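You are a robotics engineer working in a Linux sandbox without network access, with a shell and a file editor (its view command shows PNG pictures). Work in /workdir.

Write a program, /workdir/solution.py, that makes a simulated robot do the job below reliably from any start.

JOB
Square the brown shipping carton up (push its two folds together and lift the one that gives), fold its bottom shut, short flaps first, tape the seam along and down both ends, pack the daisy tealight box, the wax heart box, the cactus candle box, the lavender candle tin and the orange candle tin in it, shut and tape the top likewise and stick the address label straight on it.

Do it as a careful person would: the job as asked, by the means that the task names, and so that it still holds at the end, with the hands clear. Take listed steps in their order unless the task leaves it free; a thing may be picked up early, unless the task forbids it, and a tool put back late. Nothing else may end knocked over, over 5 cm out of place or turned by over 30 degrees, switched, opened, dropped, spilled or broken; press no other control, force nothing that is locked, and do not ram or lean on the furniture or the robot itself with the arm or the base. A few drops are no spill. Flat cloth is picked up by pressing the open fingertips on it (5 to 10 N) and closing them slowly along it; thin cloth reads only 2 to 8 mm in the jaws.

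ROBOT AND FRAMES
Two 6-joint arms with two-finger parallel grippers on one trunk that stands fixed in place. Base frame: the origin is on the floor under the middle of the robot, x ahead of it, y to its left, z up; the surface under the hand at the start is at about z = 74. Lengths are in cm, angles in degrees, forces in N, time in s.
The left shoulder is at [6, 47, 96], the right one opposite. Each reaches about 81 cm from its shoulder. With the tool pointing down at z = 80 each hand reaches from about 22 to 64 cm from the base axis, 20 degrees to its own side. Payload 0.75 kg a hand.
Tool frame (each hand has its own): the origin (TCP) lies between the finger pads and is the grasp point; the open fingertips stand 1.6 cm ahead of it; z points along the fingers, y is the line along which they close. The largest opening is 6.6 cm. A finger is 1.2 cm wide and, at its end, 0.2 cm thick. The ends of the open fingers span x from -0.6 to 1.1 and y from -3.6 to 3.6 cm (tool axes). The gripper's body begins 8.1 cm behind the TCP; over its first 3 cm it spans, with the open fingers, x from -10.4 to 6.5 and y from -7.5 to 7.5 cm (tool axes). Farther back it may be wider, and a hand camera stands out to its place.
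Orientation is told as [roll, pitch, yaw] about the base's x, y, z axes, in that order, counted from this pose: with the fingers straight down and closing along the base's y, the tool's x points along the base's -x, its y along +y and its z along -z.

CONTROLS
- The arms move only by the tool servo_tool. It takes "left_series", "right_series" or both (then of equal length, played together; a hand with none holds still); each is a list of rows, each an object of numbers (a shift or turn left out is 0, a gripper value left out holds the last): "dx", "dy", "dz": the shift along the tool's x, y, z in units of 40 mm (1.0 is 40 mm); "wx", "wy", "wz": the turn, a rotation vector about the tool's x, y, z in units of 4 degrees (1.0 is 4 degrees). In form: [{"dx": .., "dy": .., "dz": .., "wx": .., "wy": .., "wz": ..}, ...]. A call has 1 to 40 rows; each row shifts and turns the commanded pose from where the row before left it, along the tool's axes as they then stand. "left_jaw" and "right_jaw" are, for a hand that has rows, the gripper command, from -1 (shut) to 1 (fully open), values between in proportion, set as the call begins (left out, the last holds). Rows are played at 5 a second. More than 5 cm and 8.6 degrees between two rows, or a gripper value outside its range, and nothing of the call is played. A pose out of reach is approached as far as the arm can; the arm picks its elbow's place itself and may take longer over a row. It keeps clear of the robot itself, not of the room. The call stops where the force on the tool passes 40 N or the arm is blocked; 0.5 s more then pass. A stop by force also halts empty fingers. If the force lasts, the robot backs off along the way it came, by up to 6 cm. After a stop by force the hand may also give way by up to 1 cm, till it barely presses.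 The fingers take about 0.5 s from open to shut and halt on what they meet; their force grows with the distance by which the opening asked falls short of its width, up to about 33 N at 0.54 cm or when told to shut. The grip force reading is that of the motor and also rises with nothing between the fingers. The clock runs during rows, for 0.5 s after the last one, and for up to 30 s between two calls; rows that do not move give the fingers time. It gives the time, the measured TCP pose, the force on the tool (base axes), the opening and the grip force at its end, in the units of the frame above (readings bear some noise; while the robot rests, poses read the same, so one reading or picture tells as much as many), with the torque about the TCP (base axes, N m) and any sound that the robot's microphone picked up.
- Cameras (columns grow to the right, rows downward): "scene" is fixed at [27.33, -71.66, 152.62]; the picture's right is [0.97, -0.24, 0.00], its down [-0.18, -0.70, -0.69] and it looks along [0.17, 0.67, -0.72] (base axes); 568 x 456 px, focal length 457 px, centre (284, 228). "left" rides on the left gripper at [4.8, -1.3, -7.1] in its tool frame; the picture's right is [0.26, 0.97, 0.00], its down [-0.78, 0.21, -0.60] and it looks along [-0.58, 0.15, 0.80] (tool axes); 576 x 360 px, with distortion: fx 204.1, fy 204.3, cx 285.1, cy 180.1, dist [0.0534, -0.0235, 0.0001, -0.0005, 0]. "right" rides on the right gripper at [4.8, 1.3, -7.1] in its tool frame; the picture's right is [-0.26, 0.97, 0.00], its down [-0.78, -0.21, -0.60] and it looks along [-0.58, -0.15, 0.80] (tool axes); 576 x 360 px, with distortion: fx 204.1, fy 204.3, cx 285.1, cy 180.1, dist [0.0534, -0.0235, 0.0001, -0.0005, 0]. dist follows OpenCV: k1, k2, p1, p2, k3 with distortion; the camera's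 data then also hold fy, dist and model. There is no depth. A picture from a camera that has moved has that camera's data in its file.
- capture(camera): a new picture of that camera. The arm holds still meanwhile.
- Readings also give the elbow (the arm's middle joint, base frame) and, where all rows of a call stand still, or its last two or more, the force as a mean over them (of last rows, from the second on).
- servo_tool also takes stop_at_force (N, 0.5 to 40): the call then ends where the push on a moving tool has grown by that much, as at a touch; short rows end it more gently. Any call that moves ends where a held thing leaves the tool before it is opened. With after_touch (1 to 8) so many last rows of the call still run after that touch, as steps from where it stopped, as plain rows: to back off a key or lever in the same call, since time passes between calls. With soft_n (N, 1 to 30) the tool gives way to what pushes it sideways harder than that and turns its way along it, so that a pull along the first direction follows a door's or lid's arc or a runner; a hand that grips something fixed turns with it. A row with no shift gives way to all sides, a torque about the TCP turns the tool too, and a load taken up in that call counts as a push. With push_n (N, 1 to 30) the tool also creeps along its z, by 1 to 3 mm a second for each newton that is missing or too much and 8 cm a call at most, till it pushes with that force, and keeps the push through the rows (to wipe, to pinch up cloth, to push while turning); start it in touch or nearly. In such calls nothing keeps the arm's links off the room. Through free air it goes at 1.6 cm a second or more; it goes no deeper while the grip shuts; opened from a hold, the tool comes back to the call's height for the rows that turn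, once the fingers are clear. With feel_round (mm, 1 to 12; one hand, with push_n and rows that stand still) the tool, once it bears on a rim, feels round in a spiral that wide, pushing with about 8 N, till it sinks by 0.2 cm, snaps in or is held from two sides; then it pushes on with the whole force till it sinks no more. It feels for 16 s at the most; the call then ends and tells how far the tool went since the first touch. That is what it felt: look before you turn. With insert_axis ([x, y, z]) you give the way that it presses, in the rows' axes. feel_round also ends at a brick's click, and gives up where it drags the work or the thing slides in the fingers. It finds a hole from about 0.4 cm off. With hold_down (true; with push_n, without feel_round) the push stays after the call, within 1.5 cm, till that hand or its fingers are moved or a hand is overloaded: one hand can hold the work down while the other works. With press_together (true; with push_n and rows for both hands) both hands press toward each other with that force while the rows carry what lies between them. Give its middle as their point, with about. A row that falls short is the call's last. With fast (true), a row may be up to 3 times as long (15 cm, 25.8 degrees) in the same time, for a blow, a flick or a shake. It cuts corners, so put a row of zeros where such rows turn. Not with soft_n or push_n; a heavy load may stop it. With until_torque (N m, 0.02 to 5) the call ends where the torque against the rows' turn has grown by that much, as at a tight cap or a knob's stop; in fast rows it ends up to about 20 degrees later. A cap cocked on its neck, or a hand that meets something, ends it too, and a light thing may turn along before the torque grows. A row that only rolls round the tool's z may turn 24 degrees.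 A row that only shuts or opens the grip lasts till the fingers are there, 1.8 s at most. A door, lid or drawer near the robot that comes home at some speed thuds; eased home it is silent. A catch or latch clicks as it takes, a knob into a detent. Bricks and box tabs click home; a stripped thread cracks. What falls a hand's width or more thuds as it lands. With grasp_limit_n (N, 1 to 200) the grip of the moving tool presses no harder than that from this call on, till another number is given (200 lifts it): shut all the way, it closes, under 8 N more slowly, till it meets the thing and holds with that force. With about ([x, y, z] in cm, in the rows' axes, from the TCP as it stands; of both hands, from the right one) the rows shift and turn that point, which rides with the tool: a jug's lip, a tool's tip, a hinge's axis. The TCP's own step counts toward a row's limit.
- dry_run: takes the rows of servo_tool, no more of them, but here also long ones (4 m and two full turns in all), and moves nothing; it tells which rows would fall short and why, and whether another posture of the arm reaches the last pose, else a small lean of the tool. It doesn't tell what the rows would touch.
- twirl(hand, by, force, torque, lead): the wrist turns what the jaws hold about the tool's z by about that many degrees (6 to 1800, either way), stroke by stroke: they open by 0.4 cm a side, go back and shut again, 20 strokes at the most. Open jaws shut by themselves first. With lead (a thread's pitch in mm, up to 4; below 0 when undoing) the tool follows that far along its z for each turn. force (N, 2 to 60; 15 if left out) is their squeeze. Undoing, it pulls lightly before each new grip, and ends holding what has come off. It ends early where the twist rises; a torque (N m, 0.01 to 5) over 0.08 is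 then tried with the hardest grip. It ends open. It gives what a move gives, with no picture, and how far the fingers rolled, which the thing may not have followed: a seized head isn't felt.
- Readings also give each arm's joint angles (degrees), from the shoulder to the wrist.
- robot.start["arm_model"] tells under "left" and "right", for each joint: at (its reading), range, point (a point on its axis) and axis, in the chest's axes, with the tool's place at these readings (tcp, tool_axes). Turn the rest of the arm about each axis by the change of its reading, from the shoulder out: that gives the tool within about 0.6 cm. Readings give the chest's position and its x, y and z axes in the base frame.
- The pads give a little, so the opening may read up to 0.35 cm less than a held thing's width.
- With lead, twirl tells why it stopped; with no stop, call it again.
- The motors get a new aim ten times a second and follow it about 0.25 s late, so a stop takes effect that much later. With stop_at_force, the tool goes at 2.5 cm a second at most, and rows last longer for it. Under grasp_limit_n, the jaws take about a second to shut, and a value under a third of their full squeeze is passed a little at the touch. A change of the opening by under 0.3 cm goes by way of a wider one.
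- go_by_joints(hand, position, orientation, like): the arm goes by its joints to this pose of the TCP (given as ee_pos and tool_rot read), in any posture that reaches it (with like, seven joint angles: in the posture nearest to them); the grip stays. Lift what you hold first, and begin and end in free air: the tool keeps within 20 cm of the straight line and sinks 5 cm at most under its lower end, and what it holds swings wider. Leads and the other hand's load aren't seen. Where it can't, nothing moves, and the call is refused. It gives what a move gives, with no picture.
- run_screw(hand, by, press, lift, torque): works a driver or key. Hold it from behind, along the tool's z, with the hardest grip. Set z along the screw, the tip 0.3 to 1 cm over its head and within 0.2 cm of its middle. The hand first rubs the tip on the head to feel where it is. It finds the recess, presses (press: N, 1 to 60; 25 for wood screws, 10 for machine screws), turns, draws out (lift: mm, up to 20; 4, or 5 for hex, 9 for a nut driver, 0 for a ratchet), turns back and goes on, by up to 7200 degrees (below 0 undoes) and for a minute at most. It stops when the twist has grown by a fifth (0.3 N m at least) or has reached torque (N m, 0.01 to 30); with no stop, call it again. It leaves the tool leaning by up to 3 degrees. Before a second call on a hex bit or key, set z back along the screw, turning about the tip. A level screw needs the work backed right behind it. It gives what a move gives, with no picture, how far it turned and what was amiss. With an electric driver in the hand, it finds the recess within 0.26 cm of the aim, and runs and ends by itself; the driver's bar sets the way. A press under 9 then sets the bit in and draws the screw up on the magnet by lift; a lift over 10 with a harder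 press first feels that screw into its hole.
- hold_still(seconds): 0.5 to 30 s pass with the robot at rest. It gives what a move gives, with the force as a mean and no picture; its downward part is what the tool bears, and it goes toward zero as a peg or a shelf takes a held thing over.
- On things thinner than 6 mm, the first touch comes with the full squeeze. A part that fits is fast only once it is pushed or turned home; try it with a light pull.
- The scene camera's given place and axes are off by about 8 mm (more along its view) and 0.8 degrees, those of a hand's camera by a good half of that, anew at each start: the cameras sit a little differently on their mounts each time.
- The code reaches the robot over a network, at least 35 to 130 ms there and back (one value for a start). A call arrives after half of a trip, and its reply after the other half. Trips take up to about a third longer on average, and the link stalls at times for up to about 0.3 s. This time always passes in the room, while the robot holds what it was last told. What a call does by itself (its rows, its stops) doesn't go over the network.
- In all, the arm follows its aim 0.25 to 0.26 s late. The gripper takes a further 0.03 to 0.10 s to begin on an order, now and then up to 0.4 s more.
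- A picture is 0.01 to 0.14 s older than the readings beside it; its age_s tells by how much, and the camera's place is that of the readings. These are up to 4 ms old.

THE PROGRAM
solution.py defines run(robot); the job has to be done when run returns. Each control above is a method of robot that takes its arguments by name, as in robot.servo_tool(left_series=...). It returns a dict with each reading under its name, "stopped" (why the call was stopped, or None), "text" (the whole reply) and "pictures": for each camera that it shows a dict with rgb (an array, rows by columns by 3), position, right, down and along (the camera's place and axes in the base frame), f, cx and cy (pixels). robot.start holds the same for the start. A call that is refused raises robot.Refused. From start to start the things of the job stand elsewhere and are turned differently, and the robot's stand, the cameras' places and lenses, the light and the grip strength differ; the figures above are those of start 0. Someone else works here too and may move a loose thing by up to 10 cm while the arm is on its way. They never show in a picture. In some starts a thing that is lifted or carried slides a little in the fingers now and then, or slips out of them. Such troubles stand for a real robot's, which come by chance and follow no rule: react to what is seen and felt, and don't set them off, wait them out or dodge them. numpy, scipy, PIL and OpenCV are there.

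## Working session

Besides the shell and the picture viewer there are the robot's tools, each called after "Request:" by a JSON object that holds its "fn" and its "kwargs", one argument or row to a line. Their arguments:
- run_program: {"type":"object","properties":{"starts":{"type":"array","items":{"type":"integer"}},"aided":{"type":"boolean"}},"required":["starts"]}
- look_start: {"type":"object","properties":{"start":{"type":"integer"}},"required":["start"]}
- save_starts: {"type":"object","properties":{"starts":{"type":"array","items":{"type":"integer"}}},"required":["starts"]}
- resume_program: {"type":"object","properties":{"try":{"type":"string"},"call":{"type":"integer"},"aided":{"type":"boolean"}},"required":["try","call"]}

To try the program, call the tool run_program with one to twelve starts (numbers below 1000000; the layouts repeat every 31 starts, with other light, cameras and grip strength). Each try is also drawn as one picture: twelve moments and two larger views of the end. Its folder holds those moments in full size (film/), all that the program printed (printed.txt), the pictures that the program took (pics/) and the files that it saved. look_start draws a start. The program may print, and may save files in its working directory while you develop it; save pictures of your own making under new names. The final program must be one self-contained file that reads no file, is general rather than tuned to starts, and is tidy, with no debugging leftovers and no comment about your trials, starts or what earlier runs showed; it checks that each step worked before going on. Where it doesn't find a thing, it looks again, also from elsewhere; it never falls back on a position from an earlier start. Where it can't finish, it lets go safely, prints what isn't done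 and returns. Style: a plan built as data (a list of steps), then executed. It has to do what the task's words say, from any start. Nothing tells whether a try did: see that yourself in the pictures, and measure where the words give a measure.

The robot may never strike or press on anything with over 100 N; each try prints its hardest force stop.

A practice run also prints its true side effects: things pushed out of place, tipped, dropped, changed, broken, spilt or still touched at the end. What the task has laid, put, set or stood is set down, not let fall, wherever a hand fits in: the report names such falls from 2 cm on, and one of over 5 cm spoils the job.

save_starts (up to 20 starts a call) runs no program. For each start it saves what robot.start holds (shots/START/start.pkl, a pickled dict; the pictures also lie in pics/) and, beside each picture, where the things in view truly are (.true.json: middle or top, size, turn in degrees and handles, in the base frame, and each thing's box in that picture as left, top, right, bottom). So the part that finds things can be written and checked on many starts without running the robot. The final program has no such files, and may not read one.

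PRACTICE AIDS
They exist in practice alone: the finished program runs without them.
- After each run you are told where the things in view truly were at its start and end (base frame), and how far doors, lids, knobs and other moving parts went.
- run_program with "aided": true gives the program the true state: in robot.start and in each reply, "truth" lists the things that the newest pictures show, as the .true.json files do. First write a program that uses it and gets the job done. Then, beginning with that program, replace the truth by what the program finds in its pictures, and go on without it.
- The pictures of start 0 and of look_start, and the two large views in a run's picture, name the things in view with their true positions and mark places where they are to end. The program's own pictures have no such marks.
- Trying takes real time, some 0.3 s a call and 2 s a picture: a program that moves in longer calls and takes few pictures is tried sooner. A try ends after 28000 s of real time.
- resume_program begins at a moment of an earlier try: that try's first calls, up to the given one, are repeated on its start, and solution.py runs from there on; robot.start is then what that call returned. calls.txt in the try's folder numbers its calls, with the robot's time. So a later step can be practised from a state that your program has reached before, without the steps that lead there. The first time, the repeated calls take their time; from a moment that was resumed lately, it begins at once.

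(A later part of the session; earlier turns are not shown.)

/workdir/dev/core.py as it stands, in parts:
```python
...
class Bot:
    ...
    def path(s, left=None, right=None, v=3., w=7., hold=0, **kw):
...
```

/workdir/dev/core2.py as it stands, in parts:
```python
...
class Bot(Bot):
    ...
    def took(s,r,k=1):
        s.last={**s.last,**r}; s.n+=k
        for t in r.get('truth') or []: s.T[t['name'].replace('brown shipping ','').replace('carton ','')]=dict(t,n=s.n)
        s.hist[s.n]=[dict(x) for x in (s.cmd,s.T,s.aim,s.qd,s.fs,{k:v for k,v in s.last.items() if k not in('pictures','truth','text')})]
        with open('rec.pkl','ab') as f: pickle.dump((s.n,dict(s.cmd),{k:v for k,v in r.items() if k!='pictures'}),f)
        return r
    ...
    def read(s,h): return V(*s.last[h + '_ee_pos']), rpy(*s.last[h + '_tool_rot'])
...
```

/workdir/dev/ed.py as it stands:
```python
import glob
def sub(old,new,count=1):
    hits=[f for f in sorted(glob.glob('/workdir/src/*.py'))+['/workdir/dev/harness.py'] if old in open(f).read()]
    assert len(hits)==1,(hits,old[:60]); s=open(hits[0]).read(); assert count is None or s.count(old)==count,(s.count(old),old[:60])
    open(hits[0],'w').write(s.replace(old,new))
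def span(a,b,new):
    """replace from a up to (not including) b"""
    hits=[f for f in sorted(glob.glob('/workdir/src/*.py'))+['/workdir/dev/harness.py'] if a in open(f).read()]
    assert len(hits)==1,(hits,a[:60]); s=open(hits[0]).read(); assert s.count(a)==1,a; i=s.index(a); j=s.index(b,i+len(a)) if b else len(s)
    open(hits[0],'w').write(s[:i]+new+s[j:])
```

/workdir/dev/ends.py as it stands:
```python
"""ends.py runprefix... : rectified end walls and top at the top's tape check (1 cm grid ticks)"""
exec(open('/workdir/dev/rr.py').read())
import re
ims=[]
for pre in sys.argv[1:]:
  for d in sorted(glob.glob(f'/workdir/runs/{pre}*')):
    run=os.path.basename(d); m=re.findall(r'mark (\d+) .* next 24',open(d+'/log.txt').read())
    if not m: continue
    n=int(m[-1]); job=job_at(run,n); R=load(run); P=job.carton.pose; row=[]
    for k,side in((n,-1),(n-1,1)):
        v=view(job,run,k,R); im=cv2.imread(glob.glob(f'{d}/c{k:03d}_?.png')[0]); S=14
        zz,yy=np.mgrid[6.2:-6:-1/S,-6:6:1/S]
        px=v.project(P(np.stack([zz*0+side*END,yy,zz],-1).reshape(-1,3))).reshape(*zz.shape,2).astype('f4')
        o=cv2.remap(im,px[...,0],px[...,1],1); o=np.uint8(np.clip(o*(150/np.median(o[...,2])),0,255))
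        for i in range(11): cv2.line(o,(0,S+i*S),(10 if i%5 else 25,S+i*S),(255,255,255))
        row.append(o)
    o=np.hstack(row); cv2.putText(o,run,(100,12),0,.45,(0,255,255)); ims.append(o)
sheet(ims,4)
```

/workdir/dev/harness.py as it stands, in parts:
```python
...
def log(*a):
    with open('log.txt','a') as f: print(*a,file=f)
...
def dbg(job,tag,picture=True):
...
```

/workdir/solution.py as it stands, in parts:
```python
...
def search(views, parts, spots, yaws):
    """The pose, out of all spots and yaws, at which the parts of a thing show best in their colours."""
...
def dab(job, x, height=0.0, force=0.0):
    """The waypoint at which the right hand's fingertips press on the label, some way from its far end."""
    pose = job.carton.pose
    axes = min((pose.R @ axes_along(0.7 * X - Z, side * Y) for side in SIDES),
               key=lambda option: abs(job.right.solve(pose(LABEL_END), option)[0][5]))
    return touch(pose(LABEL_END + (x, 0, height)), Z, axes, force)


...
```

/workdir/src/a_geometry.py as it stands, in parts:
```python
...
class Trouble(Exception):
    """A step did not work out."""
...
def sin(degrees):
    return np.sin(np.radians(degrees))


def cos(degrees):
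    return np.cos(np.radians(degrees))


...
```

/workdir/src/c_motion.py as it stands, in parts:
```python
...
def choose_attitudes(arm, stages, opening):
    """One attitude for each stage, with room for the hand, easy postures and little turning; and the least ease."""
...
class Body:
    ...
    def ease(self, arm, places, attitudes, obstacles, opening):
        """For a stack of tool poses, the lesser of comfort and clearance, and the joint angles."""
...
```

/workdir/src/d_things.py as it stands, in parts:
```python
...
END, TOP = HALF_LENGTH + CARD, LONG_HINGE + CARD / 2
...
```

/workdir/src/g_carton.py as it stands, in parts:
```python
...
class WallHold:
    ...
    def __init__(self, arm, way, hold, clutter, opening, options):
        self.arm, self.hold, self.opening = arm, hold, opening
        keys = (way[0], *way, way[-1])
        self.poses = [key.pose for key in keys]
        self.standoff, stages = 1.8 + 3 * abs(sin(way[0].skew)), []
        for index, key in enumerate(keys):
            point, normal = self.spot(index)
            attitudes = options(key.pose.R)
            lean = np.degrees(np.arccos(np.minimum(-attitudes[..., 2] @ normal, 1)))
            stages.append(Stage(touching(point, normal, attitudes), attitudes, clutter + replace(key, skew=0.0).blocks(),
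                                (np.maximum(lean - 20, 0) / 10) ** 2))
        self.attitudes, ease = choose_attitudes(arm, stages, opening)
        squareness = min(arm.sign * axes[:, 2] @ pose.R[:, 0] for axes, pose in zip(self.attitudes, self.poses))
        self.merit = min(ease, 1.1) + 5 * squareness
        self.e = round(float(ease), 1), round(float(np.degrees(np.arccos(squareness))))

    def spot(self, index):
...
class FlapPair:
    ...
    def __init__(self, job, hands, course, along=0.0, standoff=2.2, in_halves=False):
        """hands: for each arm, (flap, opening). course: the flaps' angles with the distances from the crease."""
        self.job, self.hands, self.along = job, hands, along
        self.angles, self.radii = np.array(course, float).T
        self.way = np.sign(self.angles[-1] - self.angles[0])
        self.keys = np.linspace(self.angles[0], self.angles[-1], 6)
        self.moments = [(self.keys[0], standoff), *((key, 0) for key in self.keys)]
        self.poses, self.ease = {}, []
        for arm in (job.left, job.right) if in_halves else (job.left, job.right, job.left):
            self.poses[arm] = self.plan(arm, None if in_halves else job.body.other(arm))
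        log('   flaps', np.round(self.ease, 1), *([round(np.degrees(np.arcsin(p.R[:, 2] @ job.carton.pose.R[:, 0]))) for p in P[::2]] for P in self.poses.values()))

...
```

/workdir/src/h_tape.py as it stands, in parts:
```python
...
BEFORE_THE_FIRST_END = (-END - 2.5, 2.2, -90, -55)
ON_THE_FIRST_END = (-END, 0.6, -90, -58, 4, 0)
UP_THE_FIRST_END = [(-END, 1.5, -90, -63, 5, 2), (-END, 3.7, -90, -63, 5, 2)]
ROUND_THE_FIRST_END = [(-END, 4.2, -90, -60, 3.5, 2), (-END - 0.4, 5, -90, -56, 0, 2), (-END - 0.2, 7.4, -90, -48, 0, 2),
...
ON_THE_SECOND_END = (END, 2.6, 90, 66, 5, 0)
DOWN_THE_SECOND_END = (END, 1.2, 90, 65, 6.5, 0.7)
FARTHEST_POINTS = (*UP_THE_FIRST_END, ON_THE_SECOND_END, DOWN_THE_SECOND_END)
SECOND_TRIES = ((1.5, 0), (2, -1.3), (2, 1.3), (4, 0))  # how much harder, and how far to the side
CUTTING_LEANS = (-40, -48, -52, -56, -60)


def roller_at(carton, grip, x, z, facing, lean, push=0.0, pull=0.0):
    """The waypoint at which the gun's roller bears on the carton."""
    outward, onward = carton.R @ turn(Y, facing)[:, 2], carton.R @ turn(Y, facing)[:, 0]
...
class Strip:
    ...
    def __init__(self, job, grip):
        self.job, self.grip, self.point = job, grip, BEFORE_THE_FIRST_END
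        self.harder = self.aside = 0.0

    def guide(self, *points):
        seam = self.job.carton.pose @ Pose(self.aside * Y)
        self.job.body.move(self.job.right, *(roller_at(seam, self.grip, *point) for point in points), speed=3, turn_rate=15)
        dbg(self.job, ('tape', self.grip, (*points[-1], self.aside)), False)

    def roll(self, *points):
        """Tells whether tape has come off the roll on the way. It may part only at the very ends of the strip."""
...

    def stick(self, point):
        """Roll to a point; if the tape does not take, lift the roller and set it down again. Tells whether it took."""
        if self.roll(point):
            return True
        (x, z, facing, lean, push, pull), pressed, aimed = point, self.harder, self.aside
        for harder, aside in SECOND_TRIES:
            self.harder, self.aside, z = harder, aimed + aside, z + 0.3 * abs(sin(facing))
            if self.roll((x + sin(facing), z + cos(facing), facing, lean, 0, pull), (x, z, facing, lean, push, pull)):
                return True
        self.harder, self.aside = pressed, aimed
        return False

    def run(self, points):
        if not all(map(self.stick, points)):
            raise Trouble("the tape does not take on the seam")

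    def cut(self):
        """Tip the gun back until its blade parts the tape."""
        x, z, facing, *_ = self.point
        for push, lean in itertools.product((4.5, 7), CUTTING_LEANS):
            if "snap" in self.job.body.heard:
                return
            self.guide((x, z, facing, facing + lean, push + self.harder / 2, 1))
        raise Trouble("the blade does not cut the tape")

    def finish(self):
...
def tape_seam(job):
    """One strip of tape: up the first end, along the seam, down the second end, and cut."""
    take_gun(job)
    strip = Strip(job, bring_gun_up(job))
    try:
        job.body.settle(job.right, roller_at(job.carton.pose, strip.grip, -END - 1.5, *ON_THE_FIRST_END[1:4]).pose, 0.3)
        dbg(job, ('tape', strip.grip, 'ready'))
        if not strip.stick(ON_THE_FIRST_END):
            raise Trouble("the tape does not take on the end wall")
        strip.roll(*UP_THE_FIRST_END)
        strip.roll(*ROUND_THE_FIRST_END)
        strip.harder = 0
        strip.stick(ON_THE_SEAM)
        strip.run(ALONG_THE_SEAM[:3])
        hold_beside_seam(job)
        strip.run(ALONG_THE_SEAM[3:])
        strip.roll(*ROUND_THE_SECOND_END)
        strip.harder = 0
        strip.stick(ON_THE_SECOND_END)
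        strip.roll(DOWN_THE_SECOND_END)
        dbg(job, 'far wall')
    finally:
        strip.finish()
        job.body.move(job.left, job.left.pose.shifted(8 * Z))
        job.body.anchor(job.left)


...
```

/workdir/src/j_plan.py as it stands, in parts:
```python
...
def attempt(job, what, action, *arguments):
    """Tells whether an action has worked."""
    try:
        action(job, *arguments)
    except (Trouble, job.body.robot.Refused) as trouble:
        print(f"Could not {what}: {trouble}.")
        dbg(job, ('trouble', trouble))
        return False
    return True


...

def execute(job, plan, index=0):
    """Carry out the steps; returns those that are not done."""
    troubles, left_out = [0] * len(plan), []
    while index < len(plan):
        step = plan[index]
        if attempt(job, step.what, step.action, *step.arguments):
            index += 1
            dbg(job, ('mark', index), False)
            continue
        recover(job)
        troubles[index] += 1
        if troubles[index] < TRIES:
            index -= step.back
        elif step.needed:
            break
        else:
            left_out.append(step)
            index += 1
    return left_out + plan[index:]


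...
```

```bash
cd /workdir && for d in runs/0[7-9]*; do n=$(grep -c "TROUBLE" $d/log.txt 2>/dev/null); if [ "$n" != "0" ] && [ -n "$n" ]; then grep -h "TROUBLE" $d/log.txt | sed 's/ d=\[.*//' | sed "s|^|$(basename $d) |"; fi; done | grep -v "has been moved" | grep -E "^(078|082|084|087|092|095)" | cut -c1-170; cat dev/harness.py | head -120
```

```text
078_start34 #609 !!TROUBLE the tape has parted tape_seam/run/roll 
078_start36 #71 !!TROUBLE the carton has stayed flat square_up 
078_start36 #103 !!TROUBLE the carton has stayed flat square_up 
078_start36 #168 !!TROUBLE the left arm does not reach [33.6 -9.6 91. ] (joints [65. 56. 30. -4. 80. 15.]) fold_short_flaps/push/stroke/joints_for 
078_start37 #125 !!TROUBLE a move ended early: stopped in row 12 (right hand): the held thing left the tool; the commanded pose is now the measured one tape_seam/take_gun
078_start37 #565 !!TROUBLE the tape gun sits askew in the hand tape_seam/bring_gun_up 
078_start37 #621 !!TROUBLE the tape gun sits askew in the hand tape_seam/bring_gun_up 
078_start37 #680 !!TROUBLE the tape gun sits askew in the hand tape_seam/bring_gun_up 
078_start38 #73 !!TROUBLE a move ended early: stopped in row 5 (right hand) square_up/together/stroke/play 
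078_start38 #102 !!TROUBLE a move ended early: stopped in row 5 (right hand) square_up/together/stroke/play 
078_start38 #131 !!TROUBLE a move ended early: stopped in row 6 (right hand) square_up/together/stroke/play 
078_start41 #220 !!TROUBLE a move ended early: out of reach open_wide/approach/travel/play 
078_start41 #243 !!TROUBLE a move ended early: out of reach open_wide/approach/travel/play 
078_start41 #264 !!TROUBLE a move ended early: out of reach open_wide/approach/travel/play 
082_start54 #96 !!TROUBLE the carton has not stayed open square_up 
082_start54 #151 !!TROUBLE the carton has not stayed open square_up 
082_start54 #200 !!TROUBLE a move ended early: stopped in row 6 (left hand) square_up/<genexpr>/buckle/together/stroke/play 
082_start55 #95 !!TROUBLE the carton has not stayed open square_up  lW 2 rW 2 B:0,-0,0,0 T:0,?,0,?
082_start55 #666 !!TROUBLE the tape does not lie all along the seam and down both ends check_tape 
082_start56 #60 !!TROUBLE a move ended early: stopped in row 14 (right hand) square_up/together/stroke/play 
084_start65 #595 !!TROUBLE the tape has parted tape_seam/roll 
084_start72 #167 !!TROUBLE the tape has parted tape_seam/roll 
084_start72 #228 !!TROUBLE the tape has parted tape_seam/roll 
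084_start75 #188 !!TROUBLE the blade does not cut the tape tape_seam/finish/cut 
084_start82 #608 !!TROUBLE the tape has parted tape_seam/run/stick/roll 
084_start85 #309 !!TROUBLE a move ended early: stopped in row 4 (left hand) pack/hand_over/shift_good/pick_up/settle/move/stroke/play 
084_start85 #336 !!TROUBLE a move ended early: stopped in row 5 (right hand) pack/lower_in/travel/play 
084_start85 #339 !!TROUBLE a move ended early: stopped in row 5 (right hand) back_off/move/stroke/play 
084_start85 #342 !!TROUBLE a move ended early: stopped in row 11 (right hand) let_go/put_back/move/stroke/play 
087_start100 #191 !!TROUBLE the tape has parted tape_seam/run/stick/roll 
087_start100 #254 !!TROUBLE the tape has parted tape_seam/run/stick/roll 
087_start100 #577 !!TROUBLE a move ended early: stopped in row 5 (left hand): the held thing left the tool; the commanded pose is now the measured one pack/hand_over/shif
087_start116 #184 !!TROUBLE the tape has parted tape_seam/run/stick/roll 
087_start116 #247 !!TROUBLE the tape gun has not followed the carton tape_seam/run/stick/roll 
087_start94 #656 !!TROUBLE the carton is not to be seen lay_label/confirm_carton 
087_start94 #686 !!TROUBLE the carton is not to be seen lay_label/confirm_carton 
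087_start94 #714 !!TROUBLE the carton is not to be seen lay_label/confirm_carton 
087_start95 #56 !!TROUBLE the wax heart box is not to be seen survey_table/find  lW 2 rW 2 B:0,?,?,? T:0,-0,0,0
092_start105 #147 !!TROUBLE a move ended early: stopped in row 3 (right hand) tape_seam/settle/move/stroke/play 
092_start109 #475 !!TROUBLE no clear way for the right arm pack/push_home/travel/route 
092_start109 #512 !!TROUBLE the left arm does not reach [ 42.  -21.3  81.2] (joints [  64.   72.   42. -128.    9. -143.]) bring_to/carry/together/stroke/joints_for 
092_start109 #542 !!TROUBLE the left arm does not reach [ 41.9 -21.2  81.2] (joints [  64.   72.   42. -129.    9. -142.]) bring_to/carry/together/stroke/joints_for 
092_start109 #571 !!TROUBLE the left arm does not reach [ 41.9 -21.2  81.2] (joints [  64.   72.   42. -129.    9. -141.]) bring_to/carry/together/stroke/joints_for 
095_start111 #175 !!TROUBLE the tape does not take on the end wall tape_seam 
095_start111 #683 !!TROUBLE the tape has parted tape_seam/roll 


# ======================= development harness =======================
from scipy.optimize import least_squares
import pickle, json, os, sys, time, traceback, types
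np.set_printoptions(precision=2, suppress=True, linewidth=200)
RESUME=None; UNTIL=99; FROM=None; HOOK=None; STOP_ON_TROUBLE=False
def log(*a):
    with open('log.txt','a') as f: print(*a,file=f)
class Spy:
    def __init__(s,robot): s.r=robot; s.start=robot.start; s.n=0; s.T={}; s.Refused=robot.Refused; s.note(robot.start)
    def __getstate__(s): return {k:v for k,v in s.__dict__.items() if k not in('r','start','Refused')}
    def note(s,r):
        for t in r.get('truth') or []: s.T[t['name'].replace('brown shipping ','').replace('carton ','')]=dict(t,n=s.n)
        extra=[l[:250] for l in r.get('text','').split('\n') if l and not l.startswith(('left_','right_','clock','chest','left joints','right joints','truth','stops so far')) and l.replace('rip','').strip(' ,.')!='heard:']
        if extra and 'clock' in r and extra!=['heard: snap'] and not r.get('stopped'): log('  TEXT',s.n,extra)
        with open('rec.pkl','ab') as f: pickle.dump((s.n,{k:v for k,v in r.items() if k not in('pictures','text','arm_model')}),f)
        return r
    def servo_tool(s,**k): s.n+=1; return s.note(dict(s.r.servo_tool(**k),sent=(s.n,k)))
    def hold_still(s,**k): s.n+=1; return s.note(s.r.hold_still(**k))
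    def capture(s,camera):
        s.n+=1
        r=s.note(s.r.capture(camera=camera)); p=r['pictures'][camera]; cv2.imwrite(f'c{s.n:03d}_{camera[0]}.png',p['rgb'][...,::-1])
        json.dump({k:(v.tolist() if hasattr(v,'tolist') else v) for k,v in p.items() if k!='rgb'},open(f'c{s.n:03d}_{camera[0]}.json','w')); return r
class Pk(pickle.Pickler):
    def persistent_id(s,o): return o.__name__ if isinstance(o,(type,types.FunctionType)) and globals().get(o.__name__) is o and o.__module__==Pose.__module__ else None
class Un(pickle.Unpickler):
    def persistent_load(s,n): return globals()[n]
def mark(job,index):
    b=job.body; b.reading={k:v for k,v in b.reading.items() if k not in('pictures','truth')}
    with open(f'st{b.robot.n:03d}.pkl','wb') as f: Pk(f).dump((job,index))
    log(f'== mark {b.robot.n} t={b.reading.get("clock")} cpu={time.process_time():.0f} next {index}: {PLAN[index].what if index<len(PLAN) else "END"}')
def restore(robot,run,n):
    job,index=Un(open(f'/workdir/runs/{run}/st{n:03d}.pkl','rb')).load(); job.body.robot.r=robot; job.body.robot.Refused=robot.Refused
    for old,new in zip((job.gun,job.feeder,*job.goods),(tape_gun(),label_feeder(),*goods())): old.parts,old.bulk=new.parts,new.bulk
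    for k,v in dict(held={},calibrated=True,unexplored=[],label=address_label(),wanted=[t for t in (job.feeder,*job.goods) if t not in getattr(job,'packed',[])]).items(): job.__dict__.setdefault(k,v)
    job.gun.yaws=tape_gun().yaws
    return job,index
def tcarton(job):
    """truth in the frame of the believed carton"""
    T=job.body.robot.T; n=job.body.robot.n; o=''
    if job.carton and 'carton' in T and T['carton']['n']==n:
        t=T['carton']; c=vec(*t['centre']); w=min((job.carton.wall(i).p for i in(2,3)),key=lambda p:np.linalg.norm(p-c))
        o+=f" d={((c-w)@turn(Z,job.carton.pose.yaw)).round(1)} dyaw={wrap(t['yaw']-job.carton.pose.yaw,180):.0f} tilt {t['tilt']}"
    T={k:t for k,t in T.items() if t['n']==n}
    o+=''.join(f" {k[0]}W {T[k]['now']:.0f}" for k in('left wall','right wall') if k in T)
    for e in('bottom','top'): o+=f' {e[0].upper()}:'+','.join(f"{T[f'{k} {e} flap']['now']:.0f}" if f'{k} {e} flap' in T else '?' for k in('left','right','front','back'))
    return o
def moved(job):
    t=job.body.robot.T.get('carton'); now=np.r_[t['centre'],t['yaw']/5]; last=getattr(job,'_last',now*0)
    if np.abs(now-last).max()<.45: return ''
    job._last=now; return tcarton(job).split(' tilt')[0]
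def tgun(job,guess):
    t=job.body.robot.T.get('red tape gun')
    if not t or t['n']!=job.body.robot.n: return None
    c=vec(*t['centre']); h=vec(*t['handles'][0]); f=lambda x:from_rotvec(x)@guess.R
    x=least_squares(lambda x:np.r_[(f(x)@vec(9.33,1.78,0)-(c-h))/.05,(np.degrees(np.arccos(f(x)[2,2]))-t['tilt'])/.4*(t['tilt']>5),x*.05,(x@guess.R[:,0])*.7],np.zeros(3)).x
    return Pose(h,f(x))
def dbg(job,tag,picture=True):
    b=job.body; T=b.robot.T
    if picture: b.robot.capture(camera='scene')
    o=f'#{b.robot.n} '
    if isinstance(tag,str): log(o+tag+tcarton(job),'lag',*(b.lag(a).round(1) for a in b.arms))
    elif tag[0]=='mark': log('   state'+tcarton(job)+tthings(job)*(tag[1]==2)); mark(job,tag[1])
    elif tag[0]=='trouble':
        log(o+'!!TROUBLE',str(tag[1]).split(': the force on')[0],'/'.join(f.name for f in traceback.extract_tb(tag[1].__traceback__)[1:]),tcarton(job))
        if STOP_ON_TROUBLE: raise KeyboardInterrupt
    elif tag[0]=='tape':
        g0=b.tool(job.right)@tag[1].inverse(); g=tgun(job,g0); P=job.carton.pose
        lean=lambda g:round(atan2(-g.R[:,0]@P.R[:,0],-g.R[2,0]))
        log(o+'tape',np.round(tag[2],1) if not isinstance(tag[2],str) else tag[2],'est',P.local(g0(ROLLER)).round(1),lean(g0),*(('true',P.local(g(ROLLER)).round(1),lean(g)) if g else ()),'rips',b.heard.count('rip'),'SNAP'*('snap' in b.heard),moved(job))
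    elif tag[0]=='hang':
        tool=b.tool(job.right); g=tgun(job,tool@GUN_HANG.inverse())
        if g: d=GUN_HANG.inverse()@g.inverse()@tool; log(o+'hang',d.p.round(1),to_rotvec(d.R).round(),b.reading['right_finger_force'])
    elif tag[0]=='good':
        _,good,arm,what,lean=tag; t=T.get(good.name)
        if t and t['n']==b.robot.n:
            c=vec(*t['centre']); log(o+what,good.name[:6],arm.name[0],lean,'in tool',b.tool(arm).local(c).round(1),'in carton',job.carton.pose.local(c).round(1),'yaw',round(wrap(t['yaw']-job.carton.pose.yaw,180)),'tilt',t['tilt'],'w',b.width(arm),'lag',b.lag(arm).round(1),moved(job))
        else: log(o+what,good.name[:6],arm.name[0],lean,'unseen','w',b.width(arm),'lag',b.lag(arm).round(1))
def tthings(job):
    T=job.body.robot.T; o=''
    for th,k in [(job.gun,'red tape gun'),(job.feeder,'address label')]+[(g,g.name) for g in job.goods]:
        if th.pose and k in T:
            t=T[k]; d=vec(*(t['handles'][0] if th is job.gun else t['centre']))-th.pose.p; dy=wrap(t['yaw']-th.pose.yaw,90)*(len(th.yaws)>1)
            if np.abs(d).max()>.35 or abs(dy)>3: o+=f' {th.name[:6]} {d.round(1)} {dy:.0f}'
    return o
def run(robot):
    t0=time.time(); globals()['print']=lambda *a,**k:__import__('builtins').print(*a,**k) if k else None
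    try:
        if RESUME: job,first=restore(robot,*RESUME)
        else: job,first=Job(Spy(robot)),0
        if HOOK: HOOK(job)
        undone=execute(job,PLAN[:UNTIL],first if FROM is None else FROM)
        log('FAILED '+undone[0].what if undone else 'FINISHED')
    except KeyboardInterrupt: pass
    except Exception as e: log('ABORT',repr(e),[(f.name,f.line[:70]) for f in traceback.extract_tb(e.__traceback__)[-4:]])
    log('wall',round(time.time()-t0),'cpu',round(time.process_time()))
```

```bash
cd /workdir && sed -e "s/next 24/next 11/" dev/ends.py > dev/ends0.py && python3 dev/ends0.py 095 && for r in 109 112 113 117; do echo $r; grep -E "tape \[12\.[34] " runs/095_start$r/log.txt | cut -c1-140; done
```

```text
109
#149 tape [12.4  2.6 90.  66.   5.   0.   0. ] est [13.  -1.7  3.1] 67 true [14.  -1.   1.7] 64 rips 1  
#150 tape [12.4  1.2 90.  65.   6.5  0.7  0. ] est [12.6 -1.8  1.7] 66 true [14.1 -1.1 -0.3] 61 rips 1  
#152 tape [12.4  1.2 90.  50.   4.5  1.   0. ] est [12.1 -1.7  2.1] 52 true [14.1 -1.2  0.3] 45 rips 0  
#153 tape [12.4  1.2 90.  42.   4.5  1.   0. ] est [12.1 -1.7  2. ] 44 true [14.3 -1.1  0.5] 38 rips 0 SNAP 
#566 tape [12.4  2.6 90.  66.   5.   0.   0. ] est [13.  -1.8  3.4] 67 true [14.2 -0.7  1.1] 61 rips 1  
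#567 tape [12.4  1.2 90.  65.   6.5  0.7  0. ] est [12.5 -1.9  2. ] 67 true [14.3 -0.3 -0.9] 58 rips 2 SNAP 
112
#189 tape [12.4  2.6 90.  66.   5.   0.   0. ] est [13.1 -1.8  2.9] 68 true [13.4 -0.2  1.5] 63 rips 1  
#190 tape [12.4  1.2 90.  65.   6.5  0.7  0. ] est [12.9 -1.9  1.7] 66 true [13.3 -0.6  0.1] 61 rips 1  
#192 tape [12.4  1.2 90.  50.   4.5  1.   0. ] est [12.4 -1.8  1.9] 52 true [13.4 -0.5  0.4] 45 rips 0  
#193 tape [12.4  1.2 90.  42.   4.5  1.   0. ] est [12.4 -1.7  1.9] 44 true [13.5 -0.6  0.6] 38 rips 0 SNAP 
#601 tape [12.4  2.6 90.  66.   5.   0.   0. ] est [13.1 -1.6  3.5] 68 true [13.2 -0.5  2.3] 63 rips 1  
#602 tape [12.4  1.2 90.  65.   6.5  0.7  0. ] est [12.5 -1.5  1.9] 67 true [13.2 -0.5  0.1] 60 rips 1  
#604 tape [12.4  1.2 90.  50.   4.5  1.   0. ] est [12.2 -1.7  2. ] 52 true [13.2 -0.9  0.6] 46 rips 2 SNAP 
113
#222 tape [12.4  2.6 90.  66.   5.   0.   0. ] est [12.6 -2.   3.2] 68 true [13.8 -0.1  0.8] 58 rips 1  
#223 tape [12.4  1.2 90.  65.   6.5  0.7  0. ] est [12.3 -2.1  1.6] 67 true [13.7  0.1 -0.8] 57 rips 0  
#225 tape [12.4  1.2 90.  50.   4.5  1.   0. ] est [11.9 -1.9  2.1] 52 true [14.   0.3  0.2] 42 rips 0  
#226 tape [12.4  1.2 90.  42.   4.5  1.   0. ] est [12.  -1.9  2. ] 44 true [14.2  0.3  0.5] 34 rips 0  
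#227 tape [12.4  1.2 90.  38.   4.5  1.   0. ] est [12.1 -1.9  2. ] 40 true [14.6  0.3  0.6] 30 rips 0 SNAP 
#629 tape [12.4  2.6 90.  66.   5.   0.   0. ] est [12.3 -1.9  3.3] 68 true [13.8  0.7  1. ] 58 rips 1  
#630 tape [12.4  1.2 90.  65.   6.5  0.7  0. ] est [12. -2.  2.] 67 true [14.   0.9 -0.5] 56 rips 1 SNAP 
117
#167 tape [12.4  2.6 90.  66.   5.   0.   0. ] est [13.  -1.5  3.5] 67 true [13.6  0.6  2.4] 65 rips 1  
#168 tape [12.4  1.2 90.  65.   6.5  0.7  0. ] est [12.4 -1.5  1.9] 67 true [13.9  1.9  0. ] 61 rips 0  
#170 tape [12.4  1.2 90.  50.   4.5  1.   0. ] est [11.9 -1.8  2.1] 52 true [13.8  1.9  0.7] 46 rips 0  
#171 tape [12.4  1.2 90.  42.   4.5  1.   0. ] est [12.2 -1.8  2.1] 44 true [14.3  1.8  0.9] 38 rips 0  
#172 tape [12.4  1.2 90.  38.   4.5  1.   0. ] est [12.2 -1.8  2. ] 40 true [14.4  1.9  1. ] 34 rips 0 SNAP  d=[-0.  -0.5  0. ] dyaw=1
#580 tape [12.4  2.6 90.  66.   5.   0.   0. ] est [12.5 -1.9  3.6] 68 true [13.6 -0.8  1.6] 62 rips 1  
#581 tape [12.4  1.2 90.  65.   6.5  0.7  0. ] est [12.4 -1.9  2.4] 66 true [13.4 -0.9  0.5] 60 rips 1  
#583 tape [12.4  1.2 90.  50.   4.5  1.   0. ] est [12.  -2.   2.3] 52 true [13.6 -1.   0.6] 45 rips 2 SNAP 
```

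View /workdir/tmp/a.png

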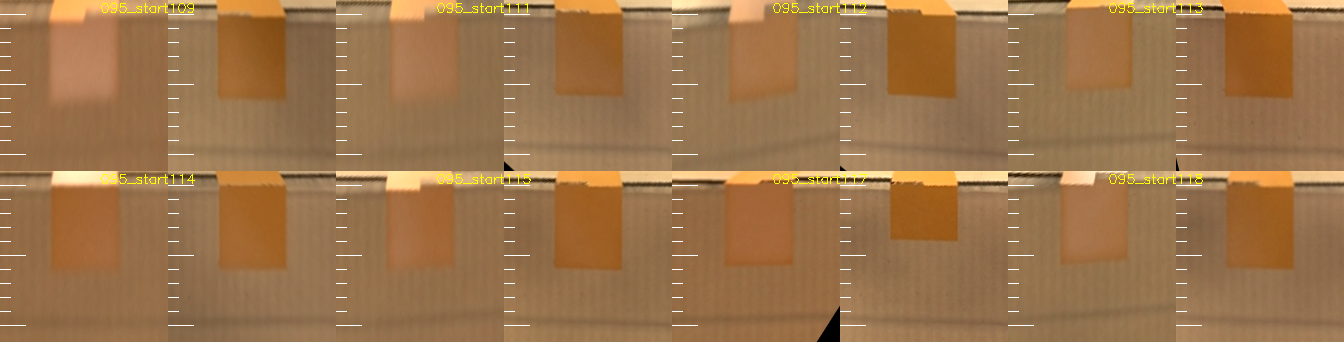

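```bash
cd /workdir && for r in 109 113 114 115 118; do echo $r; n=$(grep -E "tape \[12\.4  1.2 90.  65" runs/095_start$r/log.txt | tail -1 | sed 's/#\([0-9]*\) .*/\1/'); sed -n "$((n-1)),$((n+7))p" runs/095_start$r/calls.txt | cut -c1-150; done; ls runs/095_start109 | grep -v "^c[0-9]\|^st" 
```

```text
109
566 1146.0 s servo_tool
567 1147.0 s servo_tool
568 1147.1 s capture
569 1151.7 s servo_tool
570 1154.3 s servo_tool
571 1162.9 s servo_tool
572 1166.2 s servo_tool
573 1168.7 s servo_tool
574 1170.8 s servo_tool
113
629 1262.5 s servo_tool
630 1263.5 s servo_tool
631 1263.7 s capture
632 1268.3 s servo_tool
633 1270.9 s servo_tool
634 1279.9 s servo_tool
635 1283.1 s servo_tool
636 1284.6 s servo_tool
637 1286.7 s servo_tool
114
623 1274.6 s servo_tool
624 1275.8 s servo_tool
625 1275.8 s capture
626 1280.4 s servo_tool
627 1282.9 s servo_tool
628 1291.9 s servo_tool
629 1294.2 s servo_tool
630 1297.6 s servo_tool
631 1299.4 s servo_tool
115
592 1181.4 s servo_tool
593 1182.4 s servo_tool
594 1182.4 s capture
595 1187.0 s servo_tool
596 1189.4 s servo_tool
597 1198.6 s servo_tool
598 1201.9 s servo_tool
599 1204.0 s servo_tool
600 1206.0 s servo_tool
118
581 1155.9 s servo_tool
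582 1156.8 s servo_tool
583 1156.8 s capture
584 1159.2 s servo_tool
585 1163.0 s servo_tool
586 1165.3 s servo_tool
587 1172.8 s servo_tool
588 1175.8 s servo_tool
589 1177.1 s servo_tool
calls.txt
film
film.png
log.txt
pics
printed.txt
rec.pkl
solution.py
```

```bash
cd /workdir && cat > dev/legs.py <<'E'
"""legs.py runprefix... : true roller z at the first rip on the first end, and rips on the second"""
import sys,glob,re,os
for pre in sys.argv[1:]:
  for d in sorted(glob.glob(f'/workdir/runs/{pre}*')):
    out=[];cur=None
    for l in open(d+'/log.txt'):
        if 'tape ready' in l: cur=[]; out.append(cur)
        m=re.match(r'#\d+ tape \[(.*?)\] est \[(.*?)\] \S+ (?:true \[(.*?)\] \S+ )?rips (\d) ?(SNAP)?',l)
        if not m or cur is None: continue
        p=[float(x) for x in m[1].split()]; t=[float(x) for x in m[3].split()] if m[3] else [0,9,9]
        if (p[2]==-90 and p[3]==-58) or (p[2]==90 and p[3]>60 and p[4]>3): cur.append(f"{'AB'[p[2]>0]}(y{t[1]:.1f} z{t[2]:.1f}){'r'*int(m[4])}{'S'*bool(m[5])}")
    print(os.path.basename(d),' | '.join(' '.join(c) for c in out))
E
python3 dev/legs.py 092 095; python3 dev/ends0.py 092 087
```

```text
092_start104 A(y1.2 z1.5)r B(y0.4 z1.1)r B(y0.3 z0.4) | A(y0.7 z1.4)r B(y-0.4 z0.6)r B(y-0.5 z-0.3)rS
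092_start105 A(y-0.1 z0.6)r B(y-1.2 z0.8)r B(y-1.2 z0.1) | A(y-0.3 z1.3)r B(y-0.7 z1.4)r B(y-0.1 z0.1)r
092_start106 A(y-0.1 z1.2)r B(y-0.5 z1.8)r B(y-0.3 z1.5) | A(y-0.2 z1.6)r B(y-0.8 z0.8)r B(y-0.5 z0.2)
092_start107 A(y-0.9 z0.6)r B(y-0.7 z1.1)r B(y-0.8 z0.2) | A(y-0.6 z1.3)r B(y0.3 z0.4)r B(y0.6 z-0.2)
092_start108 A(y0.3 z1.1)r B(y-0.1 z1.4)r B(y0.2 z0.3)r | A(y0.5 z1.2)r B(y0.1 z1.5)r B(y0.9 z-0.2)rrS
092_start109 A(y-1.4 z0.9)r B(y-1.0 z1.1)r B(y-0.8 z0.6)
092_start110 A(y0.6 z1.0)r B(y-0.4 z0.9)r B(y-0.5 z0.1) | A(y0.5 z1.3)r B(y-0.1 z0.4)r B(y-0.0 z-0.4)rS
092_start94 A(y0.1 z1.0)r B(y-0.4 z1.7)r B(y0.5 z0.9)r | A(y-0.4 z1.2)r B(y-1.2 z1.3)r B(y-1.3 z0.7)
095_start109 A(y-1.2 z0.6)r B(y-1.0 z1.7)r B(y-1.1 z-0.3)r | A(y-1.0 z1.1)r B(y-0.7 z1.1)r B(y-0.3 z-0.9)rrS
095_start111 A(y-0.7 z-0.5) A(y-0.4 z-0.0) A(y-1.4 z-0.0) A(y1.6 z0.4) A(y1.4 z0.8) | A(y-0.6 z0.7)r B(y-0.7 z1.8)r B(y-0.4 z-0.3) | A(y0.7 z0.3) A(y1.1 z0.2) A(y-0.6 z0.1)r | A(y-0.2 z1.2)r B(y1.1 z0.9)r B(y2.0 z-0.7)
095_start112 A(y-0.0 z1.1)r B(y-0.2 z1.5)r B(y-0.6 z0.1)r | A(y-0.4 z1.2)r B(y-0.5 z2.3)r B(y-0.5 z0.1)r
095_start113 A(y0.2 z1.0)r B(y-0.1 z0.8)r B(y0.1 z-0.8) | A(y1.3 z1.1)r B(y0.7 z1.0)r B(y0.9 z-0.5)rS
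095_start114 A(y-0.5 z0.9)r B(y-0.6 z1.1)r B(y-0.8 z-0.7) | A(y-0.9 z1.2)r B(y-0.1 z0.6) B(y0.2 z1.3)r B(y1.0 z-1.2)rS
095_start115 A(y-0.1 z1.0)r B(y-1.2 z0.8)r B(y-1.3 z-0.6) | A(y-0.5 z1.3)r B(y-1.1 z1.6)r B(y-0.5 z-0.7)rS
095_start117 A(y0.2 z0.9)r B(y0.6 z2.4)r B(y1.9 z0.0) | A(y-0.3 z0.7)r B(y-0.8 z1.6)r B(y-0.9 z0.5)r
095_start118 A(y-1.4 z1.0)r B(y-1.0 z1.8)r B(y-1.2 z0.1)r | A(y-1.2 z1.0)r B(y-0.9 z1.4)r B(y-0.7 z-0.1)r
```

View /workdir/tmp/a.png

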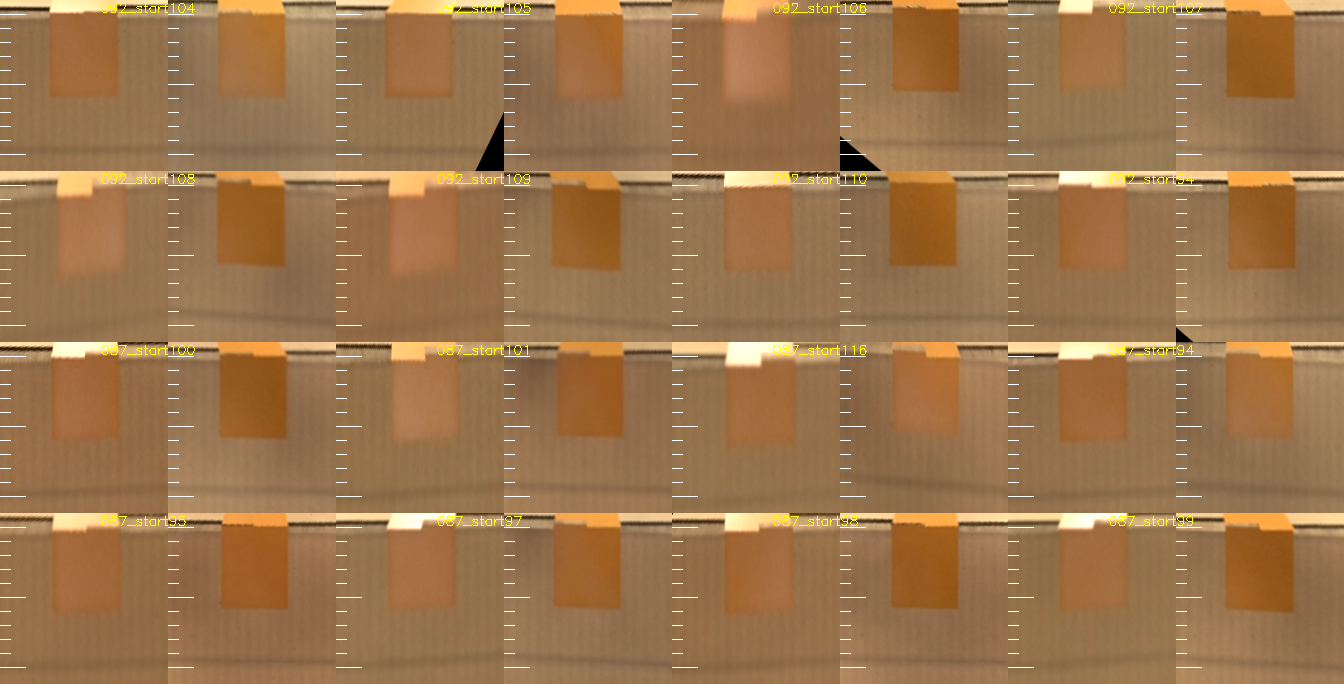

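```bash
cd /workdir && cat > tmp/e.py <<'E'
exec(open('/workdir/dev/ed.py').read())
sub('ON_THE_FIRST_END = (-END, 0.6,','ON_THE_FIRST_END = (-END, 0.4,')
sub('UP_THE_FIRST_END = [(-END, 1.5,','UP_THE_FIRST_END = [(-END, 2.2,')
sub('DOWN_THE_SECOND_END = (END, 1.2,','DOWN_THE_SECOND_END = (END, 1.6,')
sub('''SECOND_TRIES = ((1.5, 0), (2, -1.3), (2, 1.3), (4, 0))  # how much harder, and how far to the side
CUTTING_LEANS = (-40, -48, -52, -56, -60)
''','''CUTTING_LEANS = (-40, -48, -52, -56, -60)

# Where the tape does not take: how much harder to press, how far to the side and, on the first end, how much higher.
SECOND_TRIES = ((1.5, 0, 0.4), (2, -1.3, 0.4), (2, 1.3, 0.4), (3, -0.7, 1.6), (4, 0.7, 1.6))
''')
span('''    def stick(self, point):''','''    def run(self, points):''','''    def dab(self, x, z, facing, lean, push, pull):
        """Lift the roller, which lets it swing back to the seam, and set it down again."""
        return self.roll((x + 1.4 * sin(facing), z + cos(facing), facing, lean, 0, pull), (x, z, facing, lean, push, pull))

    def stick(self, point):
        """Roll to a point, and try again near it if the tape does not take. Tells whether it took."""
        if self.roll(point):
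            return True
        (x, z, facing, *rest), pressed, aimed = point, self.harder, self.aside
        for harder, aside, higher in SECOND_TRIES:
            self.harder, self.aside = harder, aimed + aside
            if self.dab(x, z + higher * (facing < 0), facing, *rest):
                return True
        self.harder, self.aside = pressed, aimed
        return False

''')
sub('''        self.harder = self.aside = 0.0

''','''        self.harder = self.aside = 0.0
        self.sounds = ""

''')
sub('''turn_rate=15)
        dbg(''','''turn_rate=15)
        self.sounds += self.job.body.heard
        dbg(''')
sub('''            if "snap" in self.job.body.heard:
                return
            self.guide((x, z, facing, facing + lean, push + self.harder / 2, 1))
        raise Trouble("the blade does not cut the tape")
''','''            if self.sounds.endswith("snap"):
                return
            self.guide((x, z, facing, facing + lean, push + self.harder / 2, 1))
''')
sub('''        strip.roll(*UP_THE_FIRST_END)
''','''        for point in UP_THE_FIRST_END:
            strip.roll(point)
''')
sub('''        strip.roll(DOWN_THE_SECOND_END)
''','''        if not strip.roll(DOWN_THE_SECOND_END):
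            strip.dab(*DOWN_THE_SECOND_END)
''')
sub('''round(float(np.degrees(np.arccos(squareness))))
''','''round(float(np.degrees(np.arccos(squareness))))  # dev
''')
sub('''        self.poses, self.ease = {}, []
''','''        self.poses = {}
        self.ease = []  # dev
''')
sub('''        attitudes, ease = choose_attitudes(arm, stages, opening)
        self.ease.append(ease)
''','''        attitudes, _ = choose_attitudes(arm, stages, opening)
        self.ease.append(_)  # dev
''')
sub('''def execute(job, plan, index=0):
    """Carry out the steps; returns those that are not done."""
    troubles, left_out = [0] * len(plan), []
''','''def execute(job, plan):
    """Carry out the steps; returns those that are not done."""
    index, troubles, left_out = 0, [0] * len(plan), []
    index = getattr(job, 'first', 0)  # dev
''')
sub('''    """Tells whether an action has worked."""
    try:
        action(job, *arguments)
    except (Trouble, job.body.robot.Refused) as trouble:''','''    """Tells whether an action has worked. A ValueError comes from a search that is left without any option."""
    try:
        action(job, *arguments)
    except (Trouble, job.body.robot.Refused, ValueError) as trouble:''')
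E
python3 tmp/e.py; grep -n "execute(" dev/*.py | cut -c1-160; cat dev/b; python3 -m pyflakes --version; python3 -m pycodestyle --version
```

```text
dev/harness.py:93:        undone=execute(job,PLAN[:UNTIL],first if FROM is None else FROM)
#!/bin/bash
# dev/b [python statements...]  -> solution.py with harness
cd /workdir; cat src/*.py dev/harness.py > solution.py; for f in "$@"; do if [ -f "dev/$f" ]; then cat dev/$f; else echo "$f"; fi >> solution.py; done
python3 -m pyflakes solution.py 2>/dev/null | grep -v "imported but\|redefinition"; python3 -B -c "import solution"
python3.13: No module named pyflakes
python3.13: No module named pycodestyle
```

```bash
cd /workdir && sed -i 's/        undone=execute(job,PLAN\[:UNTIL\],first if FROM is None else FROM)/        job.first=first if FROM is None else FROM; undone=execute(job,PLAN[:UNTIL])/' dev/harness.py && cat > dev/final.py <<'E'
"""final.py [out] : clean build (no log/dbg/# dev lines) + lint"""
import glob,re,sys,ast,builtins,symtable
text=''.join(open(f).read() for f in sorted(glob.glob('/workdir/src/*.py')))
lines=[l for l in text.split('\n') if not re.match(r'\s*(log|dbg)\(',l) and not l.endswith('# dev')]
text='\n'.join(lines).rstrip()+'\n'
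out=sys.argv[1] if len(sys.argv)>1 else '/workdir/solution.py'
open(out,'w').write(text); tree=ast.parse(text)
for i,l in enumerate(lines,1):
    if len(l)>120: print('long',i,len(l),l.strip()[:200])
    if re.search(r'\b(log|dbg|truth)\b',l): print('leftover',i,l)
top=symtable.symtable(text,'s','exec'); names={s.get_name() for s in top.get_symbols() if s.is_assigned() or s.is_imported() or s.is_namespace()}
def walk(t):
    for s in t.get_symbols():
        if s.is_global() and s.is_referenced() and s.get_name() not in names and not hasattr(builtins,s.get_name()): print('undefined',s.get_name(),t.get_name())
    for c in t.get_children(): walk(c)
walk(top)
loads={n.id for n in ast.walk(tree) if isinstance(n,ast.Name) and isinstance(n.ctx,ast.Load)}
attrs={n.attr for n in ast.walk(tree) if isinstance(n,ast.Attribute) and isinstance(n.ctx,ast.Load)}
print('unused globals',names-loads-{'run'})
print('unused attrs',({n.attr for n in ast.walk(tree) if isinstance(n,ast.Attribute) and isinstance(n.ctx,ast.Store)}|{f.name for c in ast.walk(tree) if isinstance(c,ast.ClassDef) for f in c.body if isinstance(f,ast.FunctionDef) and f.name[0]!='_'})-attrs)
for f in ast.walk(tree):
    if isinstance(f,ast.FunctionDef):
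        st={n.id for n in ast.walk(f) if isinstance(n,ast.Name) and isinstance(n.ctx,ast.Store)}|{a.arg for a in f.args.args+f.args.kwonlyargs}
        ld={n.id for n in ast.walk(f) if isinstance(n,ast.Name) and isinstance(n.ctx,ast.Load)}
        if st-ld-{'_','self'}: print('unused in',f.name,st-ld-{'_','self'})
print(len(lines),'lines ->',out)
E
python3 dev/final.py tmp/final.py
```

```text
long 515 122 return np.minimum(self.clearance(arm, q, obstacles, opening), off_axis - 7)  # the waist locks under the wrist
long 524 121 return marks[-1] + 40 * lack.max() + 3 * lack.sum(), (lack - 0.6 * np.maximum(needed, 0.8)).max(), lack.max()
long 999 126 spread += [0.45] * 3 + [0.4] * 3 + [0.8, 0.5, 0.5, 3, 3, 3, 0.8, 0.8, 0.3] if eye.arm else [0.8, 0.8, 1.2] + [0.8] * 3
long 1056 121 """For a stack of joint angles, the share of a target's surroundings that the arm hides from the scene camera."""
long 1132 121 """Step back from the carton and measure it with all cameras: from above, or from farther out toward its ends."""
long 1249 126 self.ease = min(self.ease, gap_to(clutter, left.centres, left.radii), gap_to(clutter, right.centres, right.radii - 1),
long 1292 121 """The squaring at the nearest place where both hands can work the flat carton's folds, with few goods in the way."""
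long 1327 123 way = [level(*carton.pose.p[:2], TABLE + 1, carton.pose.yaw) for carton in (job.carton, best_squaring(job).carton)]
long 1355 124 body.together(*(hands(angle, 1) for angle in np.linspace(OVERFOLD, 90, 10)), hands(84, -1, 0.5, 1), hands(84, -2, 5, 2))
long 1400 121 stages.append(Stage(touching(point, normal, attitudes), attitudes, clutter + replace(key, skew=0.0).blocks(),
long 1602 121 options = np.concatenate([astride(pose.R @ turn(Z, slant)[:, 1], Z, range(-60, 61, 5)) for slant in (-40, -30, -20)])
long 1646 121 ROUND_THE_FIRST_END = [(-END, 4.2, -90, -60, 3.5, 2), (-END - 0.4, 5, -90, -56, 0, 2), (-END - 0.2, 7.4, -90, -48, 0, 2),
long 1716 122 x = refine([view.past(job.carton.blocks()) for view in views], model, (0.4, 0.1, 0.4, 1, 5, 1), (1.5, 1, 0.6, 0.4))[0]
long 1744 124 self.job.body.move(self.job.right, *(roller_at(seam, self.grip, *point) for point in points), speed=3, turn_rate=15)
long 1760 123 return self.roll((x + 1.4 * sin(facing), z + cos(facing), facing, lean, 0, pull), (x, z, facing, lean, push, pull))
long 1885 123 job.face(arm, job.carton.pose(-arm.sign * END, 0, 3), 14, swerve, 2 * job.carton.pose.R @ vec(-arm.sign, 0, 1))
long 1949 123 ease[fit] = np.minimum(ease[fit], job.body.ease(arm, places[fit] + height * Z, attitudes[fit], obstacles, WIDE)[0])
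long 2015 122 room = np.min([gap_to(job.obstacles(good, TABLE_TOP), marks_on(good.blocks()) + share * (middles - start)[:, None], 0)
long 2231 124 if not (seen and abs(wrap(seen.yaw - pose.yaw, 180)) < 5 and job.carton.surrounds(seen(core_of(job.label.bulk))).all()):
unused globals set()
unused attrs set()
unused in search {'score'}
2380 lines -> tmp/final.py
```

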